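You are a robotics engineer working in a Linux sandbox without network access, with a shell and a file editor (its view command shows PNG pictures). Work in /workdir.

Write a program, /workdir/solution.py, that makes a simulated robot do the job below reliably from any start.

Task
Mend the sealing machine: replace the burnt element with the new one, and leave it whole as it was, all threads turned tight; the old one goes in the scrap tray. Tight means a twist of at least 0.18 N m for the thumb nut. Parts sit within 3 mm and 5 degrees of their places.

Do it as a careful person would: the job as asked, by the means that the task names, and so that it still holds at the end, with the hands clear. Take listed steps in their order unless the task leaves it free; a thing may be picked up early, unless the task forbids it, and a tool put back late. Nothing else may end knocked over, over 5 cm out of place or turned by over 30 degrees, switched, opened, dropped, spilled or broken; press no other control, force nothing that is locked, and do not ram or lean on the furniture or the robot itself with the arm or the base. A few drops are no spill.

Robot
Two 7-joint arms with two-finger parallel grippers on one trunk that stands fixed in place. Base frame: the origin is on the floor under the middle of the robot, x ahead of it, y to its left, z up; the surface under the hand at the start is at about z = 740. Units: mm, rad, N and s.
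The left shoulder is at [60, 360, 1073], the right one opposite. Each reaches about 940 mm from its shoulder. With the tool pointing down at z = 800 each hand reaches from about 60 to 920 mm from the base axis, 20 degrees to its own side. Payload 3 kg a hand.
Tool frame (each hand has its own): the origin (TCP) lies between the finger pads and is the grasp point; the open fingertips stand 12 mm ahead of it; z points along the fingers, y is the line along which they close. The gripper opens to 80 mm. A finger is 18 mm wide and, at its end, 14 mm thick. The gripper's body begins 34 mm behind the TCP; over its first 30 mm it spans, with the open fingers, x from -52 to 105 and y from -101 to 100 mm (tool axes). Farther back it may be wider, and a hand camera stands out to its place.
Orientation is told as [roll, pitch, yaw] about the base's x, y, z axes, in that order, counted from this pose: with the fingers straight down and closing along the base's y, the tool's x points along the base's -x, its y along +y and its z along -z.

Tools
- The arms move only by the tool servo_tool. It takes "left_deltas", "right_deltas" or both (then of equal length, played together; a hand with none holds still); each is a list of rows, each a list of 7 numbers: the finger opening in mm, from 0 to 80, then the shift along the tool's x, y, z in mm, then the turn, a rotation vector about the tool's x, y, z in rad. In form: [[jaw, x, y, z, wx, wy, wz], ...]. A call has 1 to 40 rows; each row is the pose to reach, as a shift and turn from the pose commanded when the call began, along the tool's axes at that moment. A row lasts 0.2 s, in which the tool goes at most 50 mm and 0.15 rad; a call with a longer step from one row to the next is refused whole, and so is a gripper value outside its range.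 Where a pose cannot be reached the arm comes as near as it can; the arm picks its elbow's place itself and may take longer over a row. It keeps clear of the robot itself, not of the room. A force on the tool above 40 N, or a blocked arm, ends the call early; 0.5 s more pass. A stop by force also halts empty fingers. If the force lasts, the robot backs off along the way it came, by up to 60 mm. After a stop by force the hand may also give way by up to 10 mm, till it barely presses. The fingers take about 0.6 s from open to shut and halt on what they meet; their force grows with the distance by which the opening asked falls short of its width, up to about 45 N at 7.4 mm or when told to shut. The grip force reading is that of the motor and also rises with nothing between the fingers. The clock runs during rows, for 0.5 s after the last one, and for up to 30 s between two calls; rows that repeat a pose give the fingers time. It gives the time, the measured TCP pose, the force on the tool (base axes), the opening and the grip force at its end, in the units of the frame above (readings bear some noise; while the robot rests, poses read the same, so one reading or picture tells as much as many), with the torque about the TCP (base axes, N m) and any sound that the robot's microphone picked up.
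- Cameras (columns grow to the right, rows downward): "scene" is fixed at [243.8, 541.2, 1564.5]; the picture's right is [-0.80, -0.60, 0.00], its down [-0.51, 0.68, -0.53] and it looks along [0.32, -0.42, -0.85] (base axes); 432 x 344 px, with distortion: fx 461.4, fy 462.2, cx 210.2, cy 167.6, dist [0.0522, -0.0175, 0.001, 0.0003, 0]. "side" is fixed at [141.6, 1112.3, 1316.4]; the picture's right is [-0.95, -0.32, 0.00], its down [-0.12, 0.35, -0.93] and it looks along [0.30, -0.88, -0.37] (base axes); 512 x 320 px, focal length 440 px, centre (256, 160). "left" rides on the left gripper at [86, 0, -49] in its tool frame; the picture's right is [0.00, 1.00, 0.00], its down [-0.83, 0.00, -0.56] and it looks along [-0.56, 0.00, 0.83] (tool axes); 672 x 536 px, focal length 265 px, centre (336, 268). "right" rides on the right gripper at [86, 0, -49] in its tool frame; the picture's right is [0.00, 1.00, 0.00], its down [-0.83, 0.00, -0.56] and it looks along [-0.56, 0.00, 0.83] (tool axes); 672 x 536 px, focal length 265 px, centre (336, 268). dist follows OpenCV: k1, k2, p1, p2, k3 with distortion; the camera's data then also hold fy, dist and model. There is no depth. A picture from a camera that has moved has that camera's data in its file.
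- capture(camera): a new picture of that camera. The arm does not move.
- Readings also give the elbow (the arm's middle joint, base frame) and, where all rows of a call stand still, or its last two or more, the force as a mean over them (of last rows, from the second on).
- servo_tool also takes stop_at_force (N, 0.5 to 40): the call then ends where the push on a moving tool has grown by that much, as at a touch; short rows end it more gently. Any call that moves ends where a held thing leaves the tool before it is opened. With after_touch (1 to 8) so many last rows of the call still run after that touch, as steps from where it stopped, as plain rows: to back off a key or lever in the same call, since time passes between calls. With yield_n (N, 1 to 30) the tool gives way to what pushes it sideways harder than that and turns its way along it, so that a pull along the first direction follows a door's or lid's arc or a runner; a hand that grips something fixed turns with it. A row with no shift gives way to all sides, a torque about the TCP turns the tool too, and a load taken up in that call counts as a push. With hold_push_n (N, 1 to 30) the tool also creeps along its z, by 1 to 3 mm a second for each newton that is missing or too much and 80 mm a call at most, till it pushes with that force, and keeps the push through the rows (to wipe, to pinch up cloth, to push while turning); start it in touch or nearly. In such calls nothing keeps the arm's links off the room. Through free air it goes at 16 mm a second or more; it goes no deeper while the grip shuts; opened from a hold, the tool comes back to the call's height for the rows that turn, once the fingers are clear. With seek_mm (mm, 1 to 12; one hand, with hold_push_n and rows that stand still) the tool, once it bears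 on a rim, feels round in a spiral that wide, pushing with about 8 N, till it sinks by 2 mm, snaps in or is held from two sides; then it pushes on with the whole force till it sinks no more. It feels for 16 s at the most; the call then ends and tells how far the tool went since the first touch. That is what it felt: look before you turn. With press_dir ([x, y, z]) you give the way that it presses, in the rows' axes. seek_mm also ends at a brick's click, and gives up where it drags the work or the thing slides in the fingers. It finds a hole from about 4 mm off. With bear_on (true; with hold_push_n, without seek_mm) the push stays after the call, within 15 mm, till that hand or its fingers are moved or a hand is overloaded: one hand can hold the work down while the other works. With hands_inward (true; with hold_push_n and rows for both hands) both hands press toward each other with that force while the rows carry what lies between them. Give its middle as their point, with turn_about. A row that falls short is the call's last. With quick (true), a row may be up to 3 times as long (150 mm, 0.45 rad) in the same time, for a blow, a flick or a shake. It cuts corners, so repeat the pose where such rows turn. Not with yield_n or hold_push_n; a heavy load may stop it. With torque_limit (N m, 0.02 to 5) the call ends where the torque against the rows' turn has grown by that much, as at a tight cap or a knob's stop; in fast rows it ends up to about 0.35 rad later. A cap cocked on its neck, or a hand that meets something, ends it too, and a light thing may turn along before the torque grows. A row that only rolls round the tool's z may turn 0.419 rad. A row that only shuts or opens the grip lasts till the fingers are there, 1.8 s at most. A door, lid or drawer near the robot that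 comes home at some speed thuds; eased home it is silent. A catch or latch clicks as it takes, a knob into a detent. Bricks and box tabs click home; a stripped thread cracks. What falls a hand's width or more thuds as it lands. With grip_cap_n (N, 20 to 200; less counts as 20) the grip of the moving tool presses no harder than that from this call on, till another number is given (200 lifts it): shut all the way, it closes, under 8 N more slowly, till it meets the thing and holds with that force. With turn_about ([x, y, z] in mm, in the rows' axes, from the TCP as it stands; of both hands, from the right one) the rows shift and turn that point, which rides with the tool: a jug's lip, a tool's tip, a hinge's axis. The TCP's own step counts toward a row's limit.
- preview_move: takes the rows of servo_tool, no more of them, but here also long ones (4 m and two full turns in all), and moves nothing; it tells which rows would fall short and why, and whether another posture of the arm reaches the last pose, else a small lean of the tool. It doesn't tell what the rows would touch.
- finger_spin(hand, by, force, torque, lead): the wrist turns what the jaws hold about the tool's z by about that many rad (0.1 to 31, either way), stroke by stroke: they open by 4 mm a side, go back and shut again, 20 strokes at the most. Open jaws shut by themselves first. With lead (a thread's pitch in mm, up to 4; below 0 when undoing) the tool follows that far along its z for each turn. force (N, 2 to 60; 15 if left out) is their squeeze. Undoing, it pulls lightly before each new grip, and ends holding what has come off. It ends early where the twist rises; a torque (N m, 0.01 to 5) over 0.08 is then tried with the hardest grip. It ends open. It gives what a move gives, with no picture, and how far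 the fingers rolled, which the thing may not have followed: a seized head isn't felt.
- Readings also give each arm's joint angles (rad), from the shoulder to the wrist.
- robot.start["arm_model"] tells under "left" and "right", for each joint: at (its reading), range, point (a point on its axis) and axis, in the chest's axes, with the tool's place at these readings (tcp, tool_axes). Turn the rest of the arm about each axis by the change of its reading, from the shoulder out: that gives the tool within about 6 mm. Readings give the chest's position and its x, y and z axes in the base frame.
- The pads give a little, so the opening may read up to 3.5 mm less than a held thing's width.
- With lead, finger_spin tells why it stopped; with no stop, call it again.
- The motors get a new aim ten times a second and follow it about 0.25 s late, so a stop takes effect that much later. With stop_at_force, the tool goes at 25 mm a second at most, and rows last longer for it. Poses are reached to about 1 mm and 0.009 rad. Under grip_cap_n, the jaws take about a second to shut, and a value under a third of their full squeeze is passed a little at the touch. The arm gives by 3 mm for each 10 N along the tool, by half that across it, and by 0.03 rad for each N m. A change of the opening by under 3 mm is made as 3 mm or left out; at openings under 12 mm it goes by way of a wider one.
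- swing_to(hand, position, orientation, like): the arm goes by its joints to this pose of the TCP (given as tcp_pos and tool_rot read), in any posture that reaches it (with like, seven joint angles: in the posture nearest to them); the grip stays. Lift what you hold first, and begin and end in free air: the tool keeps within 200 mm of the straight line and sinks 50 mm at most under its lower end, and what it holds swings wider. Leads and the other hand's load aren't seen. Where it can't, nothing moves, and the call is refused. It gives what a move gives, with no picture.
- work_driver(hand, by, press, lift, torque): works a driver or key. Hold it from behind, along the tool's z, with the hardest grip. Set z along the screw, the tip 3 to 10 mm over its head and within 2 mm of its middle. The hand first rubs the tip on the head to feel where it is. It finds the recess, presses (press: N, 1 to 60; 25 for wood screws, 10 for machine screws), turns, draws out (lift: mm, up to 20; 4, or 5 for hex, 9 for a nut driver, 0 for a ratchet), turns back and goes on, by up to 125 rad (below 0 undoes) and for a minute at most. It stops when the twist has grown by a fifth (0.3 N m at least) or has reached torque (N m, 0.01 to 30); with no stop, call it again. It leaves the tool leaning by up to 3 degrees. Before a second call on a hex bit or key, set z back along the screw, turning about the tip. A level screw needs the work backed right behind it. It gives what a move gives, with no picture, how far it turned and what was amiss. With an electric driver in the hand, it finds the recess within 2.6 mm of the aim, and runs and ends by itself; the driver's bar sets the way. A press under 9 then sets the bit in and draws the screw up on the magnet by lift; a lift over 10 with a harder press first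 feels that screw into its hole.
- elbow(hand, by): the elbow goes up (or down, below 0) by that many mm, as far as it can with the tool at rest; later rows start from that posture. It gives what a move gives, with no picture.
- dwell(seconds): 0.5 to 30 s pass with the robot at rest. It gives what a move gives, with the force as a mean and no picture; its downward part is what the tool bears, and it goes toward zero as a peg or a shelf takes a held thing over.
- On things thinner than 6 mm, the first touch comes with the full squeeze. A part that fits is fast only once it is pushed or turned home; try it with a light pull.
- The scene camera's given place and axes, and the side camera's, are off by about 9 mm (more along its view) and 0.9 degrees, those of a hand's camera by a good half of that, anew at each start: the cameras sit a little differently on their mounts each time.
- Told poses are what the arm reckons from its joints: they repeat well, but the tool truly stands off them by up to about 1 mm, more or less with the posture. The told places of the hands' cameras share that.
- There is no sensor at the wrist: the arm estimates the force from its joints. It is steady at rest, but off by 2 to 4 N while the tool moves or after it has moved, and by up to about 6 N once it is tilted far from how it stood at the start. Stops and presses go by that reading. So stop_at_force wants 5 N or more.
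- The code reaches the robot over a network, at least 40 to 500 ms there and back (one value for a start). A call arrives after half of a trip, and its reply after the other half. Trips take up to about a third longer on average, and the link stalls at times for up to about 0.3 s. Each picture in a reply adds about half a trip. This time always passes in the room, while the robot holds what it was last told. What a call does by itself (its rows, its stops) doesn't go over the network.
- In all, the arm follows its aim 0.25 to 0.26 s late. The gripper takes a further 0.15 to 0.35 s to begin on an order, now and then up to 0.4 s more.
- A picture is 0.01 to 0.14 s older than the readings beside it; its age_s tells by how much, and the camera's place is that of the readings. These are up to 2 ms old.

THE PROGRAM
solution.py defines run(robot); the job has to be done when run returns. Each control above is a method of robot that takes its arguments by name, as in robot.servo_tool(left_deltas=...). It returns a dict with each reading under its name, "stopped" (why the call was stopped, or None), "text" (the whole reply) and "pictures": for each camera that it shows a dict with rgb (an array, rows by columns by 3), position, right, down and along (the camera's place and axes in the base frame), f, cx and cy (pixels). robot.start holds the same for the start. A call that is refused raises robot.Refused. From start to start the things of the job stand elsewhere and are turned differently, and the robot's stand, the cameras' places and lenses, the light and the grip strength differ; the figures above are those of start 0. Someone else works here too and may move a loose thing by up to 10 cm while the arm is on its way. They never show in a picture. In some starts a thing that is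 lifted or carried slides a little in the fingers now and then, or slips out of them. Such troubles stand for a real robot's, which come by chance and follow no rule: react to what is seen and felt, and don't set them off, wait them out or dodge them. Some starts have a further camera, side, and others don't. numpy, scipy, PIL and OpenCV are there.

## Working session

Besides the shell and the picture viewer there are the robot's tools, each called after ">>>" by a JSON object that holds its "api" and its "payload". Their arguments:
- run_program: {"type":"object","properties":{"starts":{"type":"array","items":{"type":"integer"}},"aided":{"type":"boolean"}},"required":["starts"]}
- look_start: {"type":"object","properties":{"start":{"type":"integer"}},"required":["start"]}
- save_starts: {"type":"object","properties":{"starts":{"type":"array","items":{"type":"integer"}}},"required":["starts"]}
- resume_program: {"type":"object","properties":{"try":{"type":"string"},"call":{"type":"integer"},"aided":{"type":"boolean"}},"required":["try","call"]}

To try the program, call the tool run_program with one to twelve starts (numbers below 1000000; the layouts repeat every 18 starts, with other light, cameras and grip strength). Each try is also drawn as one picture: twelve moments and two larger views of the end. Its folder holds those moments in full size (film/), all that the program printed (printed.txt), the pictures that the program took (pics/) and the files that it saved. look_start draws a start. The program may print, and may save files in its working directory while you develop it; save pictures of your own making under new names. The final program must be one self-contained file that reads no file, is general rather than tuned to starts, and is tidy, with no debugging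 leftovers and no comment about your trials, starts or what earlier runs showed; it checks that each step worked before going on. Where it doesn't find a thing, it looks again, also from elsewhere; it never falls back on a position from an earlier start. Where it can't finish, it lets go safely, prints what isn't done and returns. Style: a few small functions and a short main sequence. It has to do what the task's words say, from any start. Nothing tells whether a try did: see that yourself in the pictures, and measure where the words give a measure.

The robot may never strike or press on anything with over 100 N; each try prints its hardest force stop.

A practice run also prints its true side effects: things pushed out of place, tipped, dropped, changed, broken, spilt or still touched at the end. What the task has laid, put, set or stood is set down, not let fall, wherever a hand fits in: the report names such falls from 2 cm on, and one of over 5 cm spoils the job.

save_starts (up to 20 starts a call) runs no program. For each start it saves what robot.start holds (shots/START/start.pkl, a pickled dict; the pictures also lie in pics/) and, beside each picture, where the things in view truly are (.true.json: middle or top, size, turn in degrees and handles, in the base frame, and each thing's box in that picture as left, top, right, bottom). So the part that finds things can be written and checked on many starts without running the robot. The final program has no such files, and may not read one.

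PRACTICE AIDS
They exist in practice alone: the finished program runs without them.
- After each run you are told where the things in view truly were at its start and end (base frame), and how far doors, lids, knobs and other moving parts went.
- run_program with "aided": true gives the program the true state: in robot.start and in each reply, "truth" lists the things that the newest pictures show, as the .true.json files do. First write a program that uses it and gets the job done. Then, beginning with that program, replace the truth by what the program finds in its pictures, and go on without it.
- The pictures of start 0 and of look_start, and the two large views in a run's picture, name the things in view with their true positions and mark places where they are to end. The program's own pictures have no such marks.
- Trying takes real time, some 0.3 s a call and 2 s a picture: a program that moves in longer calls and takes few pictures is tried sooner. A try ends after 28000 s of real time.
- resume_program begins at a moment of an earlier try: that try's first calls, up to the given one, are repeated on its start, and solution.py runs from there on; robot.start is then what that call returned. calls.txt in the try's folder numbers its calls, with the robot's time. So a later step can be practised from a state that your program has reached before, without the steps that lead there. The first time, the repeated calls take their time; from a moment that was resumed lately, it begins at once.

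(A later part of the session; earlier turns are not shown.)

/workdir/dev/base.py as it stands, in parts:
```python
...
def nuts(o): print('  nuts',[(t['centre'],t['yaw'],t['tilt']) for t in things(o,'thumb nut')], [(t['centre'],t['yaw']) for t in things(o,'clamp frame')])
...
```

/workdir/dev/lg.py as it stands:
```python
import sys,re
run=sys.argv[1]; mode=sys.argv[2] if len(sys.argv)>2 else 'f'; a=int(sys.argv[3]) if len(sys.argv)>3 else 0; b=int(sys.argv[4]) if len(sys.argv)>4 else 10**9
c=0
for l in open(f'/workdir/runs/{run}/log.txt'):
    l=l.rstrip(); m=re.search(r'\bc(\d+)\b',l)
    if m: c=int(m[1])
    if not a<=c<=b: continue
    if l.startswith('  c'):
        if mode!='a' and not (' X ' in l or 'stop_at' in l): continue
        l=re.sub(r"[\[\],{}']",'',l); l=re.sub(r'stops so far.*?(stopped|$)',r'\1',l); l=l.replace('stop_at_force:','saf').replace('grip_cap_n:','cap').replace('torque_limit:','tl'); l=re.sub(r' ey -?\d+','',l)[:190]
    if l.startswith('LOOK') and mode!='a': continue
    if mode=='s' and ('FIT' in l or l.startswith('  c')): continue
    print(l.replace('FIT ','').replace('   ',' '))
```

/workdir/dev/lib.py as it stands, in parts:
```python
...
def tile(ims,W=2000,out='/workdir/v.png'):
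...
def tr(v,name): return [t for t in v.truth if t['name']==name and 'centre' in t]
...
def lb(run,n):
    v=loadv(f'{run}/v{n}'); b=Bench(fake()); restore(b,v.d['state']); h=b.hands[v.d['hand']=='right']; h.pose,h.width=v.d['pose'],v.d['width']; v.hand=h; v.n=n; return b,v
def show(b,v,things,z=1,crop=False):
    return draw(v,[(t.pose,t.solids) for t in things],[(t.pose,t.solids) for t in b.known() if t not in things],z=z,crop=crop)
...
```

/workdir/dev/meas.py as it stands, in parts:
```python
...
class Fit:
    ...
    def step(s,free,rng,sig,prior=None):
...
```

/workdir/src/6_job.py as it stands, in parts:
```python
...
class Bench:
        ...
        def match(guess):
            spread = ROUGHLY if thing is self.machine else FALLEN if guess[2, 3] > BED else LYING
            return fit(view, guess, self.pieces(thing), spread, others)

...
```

```bash
cd /workdir; cat > dev/tb.py <<'E'
import sys,re,glob
# troubles with the lines before them
n=int(sys.argv[2]) if len(sys.argv)>2 else 3; lim=int(sys.argv[3]) if len(sys.argv)>3 else 99
for f in sorted(glob.glob(f'/workdir/runs/{sys.argv[1]}/log.txt')):
    L=[l.rstrip() for l in open(f)]; k=0; step=''
    for i,l in enumerate(L):
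        if re.match('== (park|scrap|refit|tighten|survey)',l): step=l
        if l.startswith('!!') and not (L[i-1].startswith(('!!','   ->')) ) and k<lim:
            k+=1; print('##',f.split('/')[-2],step[3:],'|',l[11:])
            for x in L[i-n:i]:
                x=re.sub(r"[\[\],{}']",'',x); x=re.sub(r' j3 \S+ ey -?\d+','',x).replace('FIT ','').replace('stop_at_force:','saf').replace('grip_cap_n:','cap').replace('the force on the tool changed by as much as was asked','touch'); x=re.sub(r'; the commanded.*','',x)
                print('  ',re.sub(' +',' ',x)[:170])
E
python3 dev/tb.py '022_start[1-8]' 3; python3 dev/tb.py 022_start0 5 3
```

```text
## 022_start1 park thumb nut c100 t298 cpu19 | park something is in the way of the thumb nut
   LOOK v27 c132 left 460.8 351.8 900.6 | -664 1 4
    v27 thumb nut s8 q0.89 at 459.9 352.4 886.7 | -664 -1 5 d -0.2 -0.0 0.1 | -0 -1 1
    c133 t447 l n29 saf 10 460.6 352.7 817.4 -0.663 0.002 0.003 w 0.0 F -0.9 0.0 1.1 Tz 0.18 X stopped in row 17 (left hand): the held thing left the tool
## 022_start1 tighten thumb nut c464 t1209 cpu48 | tighten the thumb nut is not where it was
    v90 machine s3 q0.48 at 461.4 -61.4 798.4 | -1155 0 -1 d 0.8 -1.0 0.4 | 4 0 -1
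    v90 thumb nut s3 q0.24 at 508.4 -168.0 803.0 | 1987 -0 0 d 0.6 0.1 0.0 | -0 -0 0
    v90 thumb nut s4 q0.20 at 507.1 -171.9 799.6 | 1987 3 -0 d -2.5 2.9 -3.4 | 0 3 -0
## 022_start1 tighten thumb nut c498 t1286 cpu52 | tighten the thumb nut is not where it was
    v95 machine s3 q0.51 at 461.5 -61.5 798.2 | -1158 0 -1 d 0.7 -1.0 0.2 | 3 0 -1
    v95 thumb nut s3 q0.19 at 508.0 -168.9 803.0 | 1984 -0 0 d -0.0 0.6 0.0 | 0 -0 0
    v95 thumb nut s4 q0.25 at 507.1 -170.3 803.4 | 1984 3 0 d -1.0 1.9 0.4 | -0 3 0
## 022_start1 refit press arm c577 t1490 cpu64 | refit the machine is not where it was
   LOOK v107 c605 right 391.3 -97.7 872.5 | 1977 6 -6
    v107 press arm s8 q0.91 at 390.4 -93.9 848.9 | 1981 1 -5 d 0.3 -0.0 -0.0 | -0 -1 -0
    v107 machine s3 q0.29 at 463.4 -61.7 798.0 | -1164 0 -0 d 0.3 0.1 -0.0 | 1 0 -0
## 022_start3 refit thumb nut c377 t1026 cpu42 | take the right hand did not get through
    c396 t1062 r n2 cap 200 396.8 -377.3 754.1 0.847 0.004 -0.002 w 25.0 F 1.9 -2.4 2.1 Tz -0.03
    c397 t1065 r n8 397.0 -377.4 763.8 0.847 0.004 -0.002 w 25.0 F 0.7 -2.9 1.8 Tz 0.09
    c398 t1067 r n12 396.4 -376.9 836.7 0.846 0.003 -0.005 w 0.0 F -0.3 -1.6 2.3 Tz -0.1 X stopped in row 6 (right hand): the held thing left the tool
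## 022_start5 refit thumb nut c349 t837 cpu44 | take the thumb nut is not where it was
   LOOK v71 c360 left 406.7 438.3 754.0 | 407 -2 3
    v71 thumb nut s3 q0.00 at 407.5 438.2 739.8 | 409 -0 0 d -0.0 -0.3 -0.0 | 0 -0 0
    v71 thumb nut s4 q0.02 at 406.1 438.5 735.9 | 409 -3 -0 d -1.2 0.5 -3.9 | 0 -2 -0
## 022_start5 tighten thumb nut c452 t1175 cpu50 | tighten the thumb nut is not where it was
    v89 machine s3 q0.45 at 422.1 114.0 798.2 | -1710 0 -2 d 0.8 -0.9 0.2 | 1 0 -2
    v89 thumb nut s3 q0.24 at 402.6 -1.6 803.1 | 1432 -0 -0 d -0.2 3.3 0.1 | -0 -0 -0
    v89 thumb nut s4 q0.27 at 409.8 0.0 803.5 | 1432 16 0 d 2.4 -3.6 0.5 | 0 16 0
## 022_start5 tighten thumb nut c488 t1251 cpu54 | tighten the thumb nut is not where it was
    v92 machine s3 q0.46 at 421.4 114.1 798.0 | -1712 2 -2 d 0.6 -1.4 -0.0 | 2 2 -2
    v92 thumb nut s3 q0.35 at 405.2 -1.3 803.0 | 1430 0 0 d 0.5 -0.1 0.0 | -0 0 0
    v92 thumb nut s4 q0.29 at 405.1 -1.7 803.2 | 1430 1 -0 d 0.1 -0.1 0.2 | -0 1 -0
## 022_start5 tighten thumb nut c512 t1312 cpu57 | tighten the thumb nut is not where it was
    v95 machine s3 q0.43 at 421.1 113.9 798.2 | -1715 -0 -1 d 0.9 -1.1 0.2 | 1 -0 -1
    v95 thumb nut s3 q0.29 at 404.0 -1.7 803.0 | 1426 -0 -0 d 0.2 0.2 0.0 | 0 -0 -0
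    v95 thumb nut s4 q0.42 at 404.3 -2.8 803.5 | 1426 -20 2 d -0.9 -0.2 0.5 | 0 -20 2
## 022_start6 scrap burnt element c202 t556 cpu32 | scrap the burnt element does not go down
    c231 t607 r n3 556.3 -320.8 767.6 0.251 -0.042 0.004 w 13.2 F -1.3 -1.3 1.3 Tz -0.05
    c232 t610 r n20 saf 6 556.3 -320.7 759.6 0.252 -0.04 0.003 w 13.2 F -1.4 -1.3 1.9 Tz 0.05 X stopped in row 12 (right hand): touch
    c233 t612 r n6 556.6 -320.9 773.5 0.251 -0.042 0.003 w 13.2 F -1.0 -0.5 1.4 Tz -0.24
## 022_start6 refit press arm c497 t1256 cpu56 | refit the press arm does not sit right
    v97 machine s3 q0.00 at 602.8 4.0 798.0 | -1894 0 0 d -0.0 0.0 0.0 | 0 0 0
    v97 press arm s3 q0.11 at 603.6 3.7 811.1 | 1248 0 -0 d -0.0 -0.8 0.1 | -0 0 -0
    v97 press arm s4 q0.49 at 597.6 5.2 812.8 | 1260 7 -2 d -0.5 5.3 1.8 | 12 7 -2
## 022_start6 refit press arm c534 t1347 cpu59 | take the fingers did not get round the press arm
   LOOK v100 c546 right 595.2 2.9 842.4 | 1232 -1 0
    v100 press arm s3 q0.49 at 595.1 7.3 817.3 | 1205 44 -0 d 0.0 0.3 -0.1 | -32 -0 -0
    v100 press arm s4 q0.84 at 595.8 6.6 810.2 | 1242 -1 3 d -0.1 -0.6 -7.1 | 6 -45 2
## 022_start7 refit tape cover c262 t746 cpu36 | refit the tape cover does not sit right
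    v61 machine s3 q0.57 at 559.3 26.9 798.4 | -2008 0 0 d 4.5 -0.4 0.4 | -2 0 0
    v61 tape cover s3 q0.72 at 561.2 30.9 798.6 | -2010 0 -0 d -4.4 0.0 0.6 | -1 0 -0
    v61 tape cover s4 q0.72 at 561.2 30.9 798.9 | -2009 -3 4 d -4.4 0.0 0.9 | -0 -3 4
## 022_start7 refit thumb nut c408 t1115 cpu49 | take the thumb nut is not where it was
   LOOK v85 c421 right 811.5 -258.1 755.0 | 1768 -0 0
    v85 thumb nut s3 q0.01 at 811.1 -259.8 740.2 | 1769 -0 -0 d -0.2 0.3 -0.0 | -0 -0 -0
    v85 thumb nut s4 q0.02 at 811.8 -257.6 746.0 | 1769 7 0 d 1.8 -0.8 5.8 | -0 7 0
## 022_start7 refit press arm c525 t1463 cpu61 | refit the press arm does not sit right
    v107 machine s3 q0.70 at 558.9 30.7 798.0 | -2014 -0 0 d -0.0 0.9 -0.0 | -13 -0 0
    v107 press arm s3 q0.67 at 556.7 31.7 810.8 | 1131 0 -0 d 0.0 2.5 -0.2 | 2 0 -0
    v107 press arm s4 q0.79 at 556.5 32.4 809.4 | 1136 19 -2 d 0.5 2.9 -1.6 | 8 19 -2
## 022_start7 refit press arm c563 t1558 cpu65 | refit the machine is not where it was
   LOOK v113 c589 right 490.4 64.6 874.2 | 1124 4 4
    v113 press arm s8 q0.84 at 488.6 61.4 849.8 | 1123 9 2 d 0.0 -0.3 1.1 | 3 9 0
    v113 machine s3 q0.23 at 557.3 27.3 798.0 | -2015 -0 -0 d -0.1 -1.7 -0.0 | 6 -0 -0
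## 022_start0 refit press arm c478 t1210 cpu56 | take the right hand did not get through
    v91 press arm s4 q0.90 at 662.4 -396.6 740.1 | -26 -8 0 d -0.2 -0.4 0.4 | 0 -9 0
    c493 t1249 r n3 657.2 -396.5 764.8 -0.033 -0.003 0.0 w 51.8 F 0.0 0.9 -0.5 Tz -0.02
    c494 t1250 r n2 cap 200 657.1 -396.1 764.9 -0.032 -0.003 0.002 w 32.0 F 0.2 2.5 -0.2 Tz 0.14
    c495 t1254 r n18 656.5 -396.4 794.8 -0.033 -0.003 0.0 w 32.0 F 0.7 2.1 -4.5 Tz -0.17
    c496 t1256 r n10 657.1 -396.7 841.5 -0.033 -0.003 0.0 w 0.0 F 1.1 0.4 -1.0 Tz -0.02 X stopped in row 4 (right hand): the held thing left the tool
## 022_start0 refit press arm c496 t1256 cpu57 | take the fingers did not get round the press arm
    c506 t1272 r n6 656.3 -412.1 805.7 -0.038 0.0 -0.002 w 51.5 F -0.5 1.0 1.3 Tz 0.0
    c507 t1275 r n12 saf 8 656.5 -411.9 767.3 -0.038 0.0 -0.002 w 51.5 F -1.1 0.1 -0.1 Tz 0.13
   LOOK v94 c508 right 656.7 -411.9 767.6 | -40 -0 -2
    v94 press arm s3 q0.51 at 661.0 -413.9 742.5 | -40 10 11 d -0.1 -2.3 -0.0 | -2 0 0
    v94 press arm s4 q0.91 at 661.1 -411.8 734.6 | -38 13 11 d -0.0 -0.3 -8.0 | -1 3 0
## 022_start0 refit press arm c508 t1275 cpu58 | take the press arm is not to be seen
   LOOK v111 c558 right 559.4 -299.5 1080.2 | 0 1 -1
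    v111 press arm s20 q0.35 at 663.6 -420.5 734.4 | -82 13 11 d -0.1 -5.5 0.1 | -42 -2 0
    c559 t1371 r n7 519.7 -120.4 1079.8 0.597 -0.002 -0.002 w 79.6 F -0.3 0.9 -0.1 Tz -0.12
   LOOK v112 c560 right 519.5 -120.1 1079.8 | 596 -1 -2
    v112 press arm s20 q0.22 at 668.1 -406.0 734.1 | -47 13 11 d 3.8 9.2 -0.3 | -8 -1 -0
```

```bash
cd /workdir && python3 - <<'E'
import sys; sys.path.insert(0,'/workdir/dev')
from lib import *
ims=[]
for n in (92,93,94):
    b,v=lb('022_start0',n); ims.append(v.rgb[::-1,::-1,::-1]); print(tr(v,'press arm'))
for r,n in (('022_start1',90),('022_start5',89),('022_start6',97)):
    b,v=lb(r,n); ims.append(show(b,v,[b.nuts[0] if n!=97 else b.arm],z=1))
tile(ims,2100)
E
```

```text
[{'name': 'press arm', 'centre': [650.0, -411.0, 761.0], 'size': [330.0, 60.0, 46.0], 'yaw': 178.0, 'tilt': 51, 'foot_top_z': [721.0, 801.0]}]
[{'name': 'press arm', 'centre': [650.0, -411.0, 761.0], 'size': [330.0, 60.0, 46.0], 'yaw': 178.0, 'tilt': 51, 'foot_top_z': [721.0, 801.0]}]
[{'name': 'press arm', 'centre': [650.0, -411.0, 761.0], 'size': [330.0, 60.0, 46.0], 'yaw': 178.0, 'tilt': 51, 'foot_top_z': [721.0, 801.0]}]
```

View /workdir/v.png

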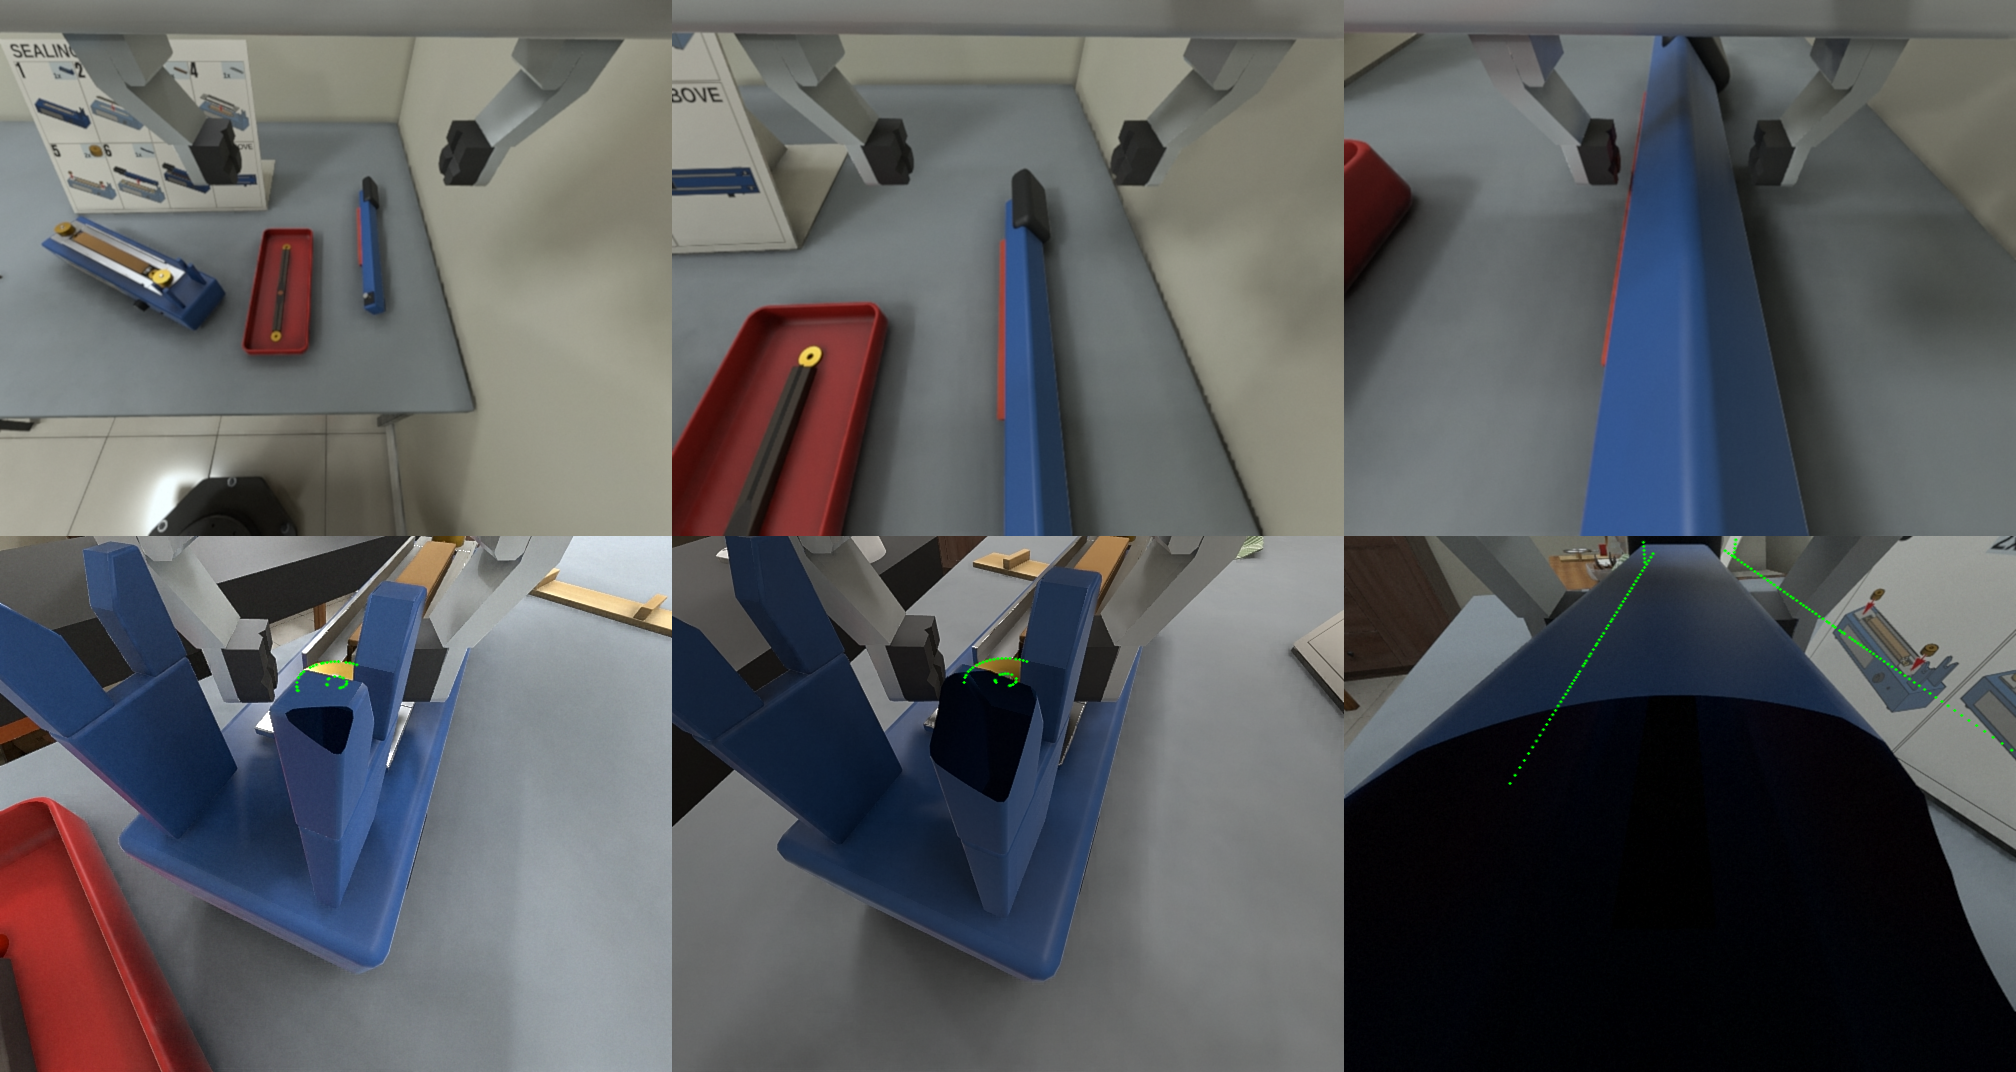

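```bash
cd /workdir && python3 dev/lg.py 022_start6 a 505 548 | grep -v "LOOK\|swing" | cut -c1-140 | awk '/ v[0-9]|saf|seek|->|==|cap/'; python3 dev/lg.py 022_start6 f 210 240 | cut -c1-140
```

```text
 v92 press arm s20 q0.88 at 690.7 -449.5 739.2 | 242 -5 -1  d 0.2 -0.3 -0.7 | -0 -4 -1
 v92 press arm s3 q0.89 at 690.7 -449.5 739.2 | 242 -5 -1  d 0.0 0.0 -0.0 | 0 -0 -0
 v92 press arm s4 q0.80 at 690.8 -449.8 735.3 | 246 -38 -0  d -0.0 -0.3 -3.9 | 3 -34 0
  c509 t1292 r n12 saf 8 685.9 -450.8 763.8 0.237 0.002 0.0 w 51.9 F -2.9 -2.1 1.4 Tz 0.11 j3 0.038
 v93 press arm s3 q0.86 at 690.7 -449.3 739.9 | 239 -4 -1  d -0.0 0.2 0.7 | -3 1 0
 v93 press arm s4 q0.86 at 690.7 -449.3 739.9 | 239 -4 -1  d -0.0 0.2 0.8 | -3 0 -0
  c515 t1299 r n2 cap 200 686.3 -450.4 763.6 0.238 0.002 0.0 w 32.1 F -2.8 -2.1 -0.9 Tz -0.15 j3 0.038
 v94 press arm s8 q0.74 at 689.9 -449.0 876.0 | 240 -7 -2  d -0.0 0.4 1.4 | 2 -6 -1
 -> take right 5.0 0.4 -23.6 | 2 -6 -1
 v95 machine s20 q0.51 at 600.6 5.4 795.2 | -1915 6 -7  d -0.9 1.3 -2.8 | 4 6 -7
 v95 machine s3 q0.56 at 600.0 5.5 798.0 | -1908 -0 -0  d 0.2 -0.6 0.0 | 7 -0 -0
 v95 press arm s8 q0.67 at 494.4 42.3 876.0 | 1231 0 2  d 0.0 0.1 -0.5 | 4 8 -0
 v96 press arm s8 q0.61 at 527.2 30.6 849.1 | 1229 -5 -1  d -0.0 -0.4 0.6 | -4 -7 1
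 v96 machine s3 q0.41 at 602.8 4.0 798.1 | -1894 -0 -0  d 0.4 3.1 0.1 | 14 -0 -0
  c531 t1332 r n40 saf 6 601.3 -2.0 844.7 1.246 0.009 0.0 w 32.1 F 0.4 -1.0 -0.6 Tz -0.1 j3 0.063 X stopped in row 27 (right hand): the forc
  c532 t1345 r n2 hold_push_n: 8 seek_mm: 3 594.5 3.9 834.4 1.237 -0.147 0.002 w 32.1 F -0.3 0.5 0.8 Tz 0.03 j3 0.145 X the right tool went 
  c533 t1347 r n2 cap 200 594.6 3.9 834.5 1.237 -0.145 0.002 w 42.0 F 0.0 0.3 1.5 Tz 0.09 j3 0.143
 v97 machine s3 q0.00 at 602.8 4.0 798.0 | -1894 0 0  d -0.0 0.0 0.0 | 0 0 0
 v97 press arm s3 q0.11 at 603.6 3.7 811.1 | 1248 0 -0  d -0.0 -0.8 0.1 | -0 0 -0
 v97 press arm s4 q0.49 at 597.6 5.2 812.8 | 1260 7 -2  d -0.5 5.3 1.8 | 12 7 -2
 -> refit machine 0.5 -5.3 14.8 | -3129 7 -2
== refit press arm c534 t1347 cpu59
  c538 t1356 r n2 cap 200 386.8 -340.1 1110.3 0.002 0.003 -0.002 w 79.9 F -1.7 -0.9 0.9 Tz -0.19 j3 0.084
== take press arm c539 t1356 cpu60
 v99 machine s20 q0.57 at 598.6 6.6 797.4 | -1917 -11 6  d -1.1 -4.8 -0.6 | -23 -11 6
 v99 machine s20 q0.47 at 609.0 35.6 797.0 | -1918 -12 11  d 1.2 -0.0 -1.0 | -26 -12 11
 v99 machine s20 q0.13 at 627.6 84.2 801.5 | -1925 5 -1  d -12.9 2.2 3.5 | -33 5 -1
 v99 machine s20 q0.58 at 598.6 6.7 797.5 | -1917 -10 5  d 0.6 -1.7 -0.5 | -25 -10 5
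 v99 machine s3 q0.87 at 598.6 6.8 797.8 | -1914 1 0  d -0.1 -0.0 -0.2 | 3 1 0
 v99 press arm s3 q0.63 at 593.3 7.3 812.7 | 1232 7 -2  d -0.8 -0.1 -0.0 | -8 1 0
 v99 press arm s4 q0.79 at 595.4 7.2 817.3 | 1236 44 1  d -0.2 -2.1 4.6 | -4 37 4
  c545 t1370 r n12 saf 8 594.5 3.4 842.4 1.233 0.0 0.0 w 51.9 F 0.9 0.2 -0.4 Tz -0.03 j3 0.133
 v100 press arm s3 q0.49 at 595.1 7.3 817.3 | 1205 44 -0  d 0.0 0.3 -0.1 | -32 -0 -0
 v100 press arm s4 q0.84 at 595.8 6.6 810.2 | 1242 -1 3  d -0.1 -0.6 -7.1 | 6 -45 2
 -> take machine 1.1 -2.6 12.2 | -3127 -1 3
 -> refit machine 1.1 -2.6 12.2 | -3127 -1 3
== refit press arm c546 t1370 cpu63
  c212 t577 r n12 saf 8 597.7 5.4 812.9 1.237 0.005 -0.003 w 33.5 F -1.5 -0.1 2.1 Tz 0.11 j3 0.047
 v43 new element s3 q0.54 at 597.9 5.5 798.2 | 1233 0 0  d -0.2 -0.2 0.2 | -2 0 0
 v43 new element s4 q0.62 at 597.8 5.6 800.0 | 1234 -7 -4  d -0.1 -0.0 1.9 | -1 -7 -4
 v44 new element s8 q0.67 at 597.9 4.8 886.1 | 1234 -5 -2  d 0.2 0.1 0.2 | -3 -10 1
 -> take right 0.2 0.1 -14.3 | -3 -10 1
 v45 scrap tray s20 q0.70 at 557.1 -320.1 737.6 | 245 6 5  d 4.8 0.8 -2.6 | -4 0 5
 v45 scrap tray s3 q0.70 at 557.1 -320.2 737.5 | 245 6 5  d -0.0 -0.1 -0.1 | 0 0 0
 v45 scrap tray s4 q0.63 at 557.7 -324.2 736.4 | 243 -4 4  d -0.4 -4.1 -1.1 | -2 -10 -2
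 v46 new element s8 q0.45 at 557.6 -319.2 888.1 | 248 36 -3  d 0.1 0.5 2.5 | -2 46 -0
  c226 t601 r n29 saf 10 556.6 -321.1 767.9 0.244 -0.042 -0.002 w 13.2 F -0.7 0.0 0.7 Tz 0.11 j3 -0.087
  c232 t610 r n20 saf 6 556.3 -320.7 759.6 0.252 -0.04 0.003 w 13.2 F -1.4 -1.3 1.9 Tz 0.05 j3 -0.073 X stopped in row 12 (right hand): the 
!! TROUBLE scrap the burnt element does not go down
 -> scrap right 0.3 0.6 -11.8 | -5 36 0
== scrap burnt element c233 t612 cpu34
 v47 scrap tray s20 q0.58 at 557.5 -324.1 736.9 | 240 1 3  d -0.6 -3.9 -0.6 | -5 -4 -2
 v47 scrap tray s20 q0.53 at 554.4 -323.6 738.8 | 243 -4 1  d -9.3 2.3 -1.2 | 43 -4 1
 v47 scrap tray s20 q0.58 at 552.9 -323.0 740.2 | 241 -0 -2  d 20.0 3.1 0.2 | 41 -0 -2
 v47 scrap tray s20 q0.14 at 585.1 -326.7 740.1 | 255 2 15  d -9.3 -0.4 0.1 | 5 2 15
 v47 scrap tray s3 q0.59 at 557.5 -324.1 736.8 | 240 1 3  d -0.0 -0.0 -0.0 | 0 -0 -0
 v47 scrap tray s4 q0.40 at 557.5 -324.2 736.6 | 241 -1 -2  d -0.0 -0.2 -0.3 | 1 -2 -5
 v48 new element s8 q0.65 at 547.8 -325.6 885.2 | -2892 35 -2  d -0.2 -0.7 -3.4 | 6 -1 0
```

```bash
cd /workdir && python3 - <<'E'
import re,glob
for f in sorted(glob.glob('runs/022_start*/log.txt')):
    L=[l.rstrip() for l in open(f)]; step=''; out=[]
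    for i,l in enumerate(L):
        if re.match('== (park|scrap|refit|tighten|survey)',l): step=' '.join(l.split()[1:4])
        if 'seek_mm' in l: print(f[5:15],step,re.sub(r"[\[\],{}']",'',L[i-1].split('}')[1])[:44],'->',re.sub(r"[\[\],{}']",'',l.split('}')[1])[:44],l.split(' X ')[-1][:130])
        if l.startswith('   -> refit machine'): out.append(step.split()[2][:3]+' '+' '.join(l.split()[3:6]))
    print('   ',f[5:15],' | '.join(out), '| spins',sum(' spin ' in l for l in L))
E
```

```text
    022_start0 ele -0.6 -0.2 0.3 | cov 0.2 0.2 0.5 | fra 0.4 0.9 2.5 | nut -116.0 -0.2 5.6 | nut 116.3 0.5 5.5 | spins 3
022_start1 refit thumb nut  510.0 -166.7 832.4 1.99 -0.007 0.007 w 24.5 ->  510.0 -165.5 824.9 1.99 -0.007 0.005 w 24.5 the right tool went since the first touch: [-0.2, 1.1, -7.4] stopped in row 2 (right hand): it sank and bears again, or is held fr
    022_start1 ele 0.6 -0.3 0.3 | cov -1.0 -0.2 0.4 | fra -0.3 0.4 2.7 | nut -116.4 -0.2 5.6 | nut 115.4 1.2 4.9 | arm -0.3 -0.4 12.6 | spins 5
022_start2 refit new element  592.7 61.4 815.0 -2.127 0.01 0.002 w 13.1 F ->  592.7 62.7 814.1 -2.122 0.01 0.017 w 13.1 F the left tool went since the first touch: [-0.2, 1.3, -0.9] stopped in row 2 (left hand): it sank and bears again, or is held from
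    022_start2 ele -0.5 -0.6 0.1 | cov -0.2 -0.1 0.7 | fra -0.3 0.4 2.6 | nut -116.3 -0.4 5.6 | nut 117.0 0.1 5.5 | arm -0.3 -1.7 13.2 | spins 3
    022_start3 ele 0.4 -0.3 0.2 | cov -0.1 0.9 0.5 | fra 0.1 0.6 2.4 | nut -116.3 -0.5 5.6 | nut 116.9 0.5 5.5 | arm 0.6 -0.6 13.3 | spins 3
022_start5 refit thumb nut  408.0 -0.6 829.8 1.436 0.012 0.0 w 24.5 F 0 ->  407.4 -1.1 823.1 1.422 0.004 0.0 w 24.5 F 0 the right tool went since the first touch: [-0.6, -0.2, -0.3] stopped in row 2 (right hand): it sank and bears again, or is held f
022_start5 refit press arm  421.6 109.5 840.8 1.415 0.012 0.0 w 32.0 F  ->  420.7 109.3 834.7 1.41 -0.039 0.002 w 32.0  the right tool went since the first touch: [-0.6, -0.3, -3.3] stopped in row 2 (right hand): it sank and bears again, or is held f
    022_start5 ele 0.1 0.4 0.4 | cov 0.5 0.4 0.4 | fra -0.3 0.4 2.4 | nut -116.2 -0.3 5.6 | nut 117.1 0.1 5.5 | arm 0.5 -0.5 13.0 | spins 6
022_start6 refit thumb nut  559.1 -105.0 830.3 1.234 0.012 -0.002 w 25. ->  558.2 -103.8 822.7 1.234 0.009 0.005 w 25.1 the right tool went since the first touch: [-0.9, 1.3, -7.4] stopped in row 2 (right hand): it sank and bears again, or is held fr
022_start6 refit press arm  601.3 -2.0 844.7 1.246 0.009 0.0 w 32.1 F 0 ->  594.5 3.9 834.4 1.237 -0.147 0.002 w 32.1 F the right tool went since the first touch: [-6.7, 5.0, -9.9] stopped in row 2 (right hand): it sank and bears again, or is held fr
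022_start6 refit press arm  598.5 0.7 843.8 1.23 0.01 -0.002 w 32.1 F - ->  597.4 1.8 836.1 1.246 0.0 -0.002 w 32.2 F - the right tool went since the first touch: [-1.1, 1.0, -7.9] stopped in row 2 (right hand): it sank and bears again, or is held fr
    022_start6 ele 0.1 0.9 0.5 | cov -0.9 0.0 0.6 | fra -0.1 1.0 2.5 | nut -116.0 -0.4 5.6 | nut 116.6 0.2 5.5 | arm 0.5 -5.3 14.8 | arm 1.1 -2.6 12.2 | arm -0.0 -0.1 12.6 | spins 3
022_start7 refit thumb nut  610.5 137.5 830.6 -2.009 0.002 0.0 w 24.4 F ->  610.3 136.3 823.3 -2.007 0.004 0.0 w 24.4 F the left tool went since the first touch: [-0.1, -1.0, -7.4] stopped in row 2 (left hand): it sank and bears again, or is held fro
022_start7 refit press arm  556.4 27.2 842.8 1.145 0.007 0.002 w 31.9 F ->  554.9 27.5 835.6 1.145 -0.058 0.003 w 31.9  the right tool went since the first touch: [-1.6, -0.2, -7.0] stopped in row 2 (right hand): it sank and bears again, or is held f
    022_start7 ele -0.6 -0.6 0.1 | cov -4.4 0.0 0.6 | cov 1.5 -0.3 0.5 | fra -0.3 -0.0 2.6 | nut -116.3 -0.2 5.5 | nut 116.9 0.0 5.5 | arm -0.5 -2.9 11.4 | arm 0.3 -0.2 12.6 | spins 3
    022_start8 ele -0.0 0.6 0.4 | cov 1.0 0.9 0.5 | fra -0.2 1.2 2.4 | nut -116.1 -0.2 5.6 | nut 116.8 0.3 5.6 | arm 0.0 0.4 12.5 | spins 3
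```

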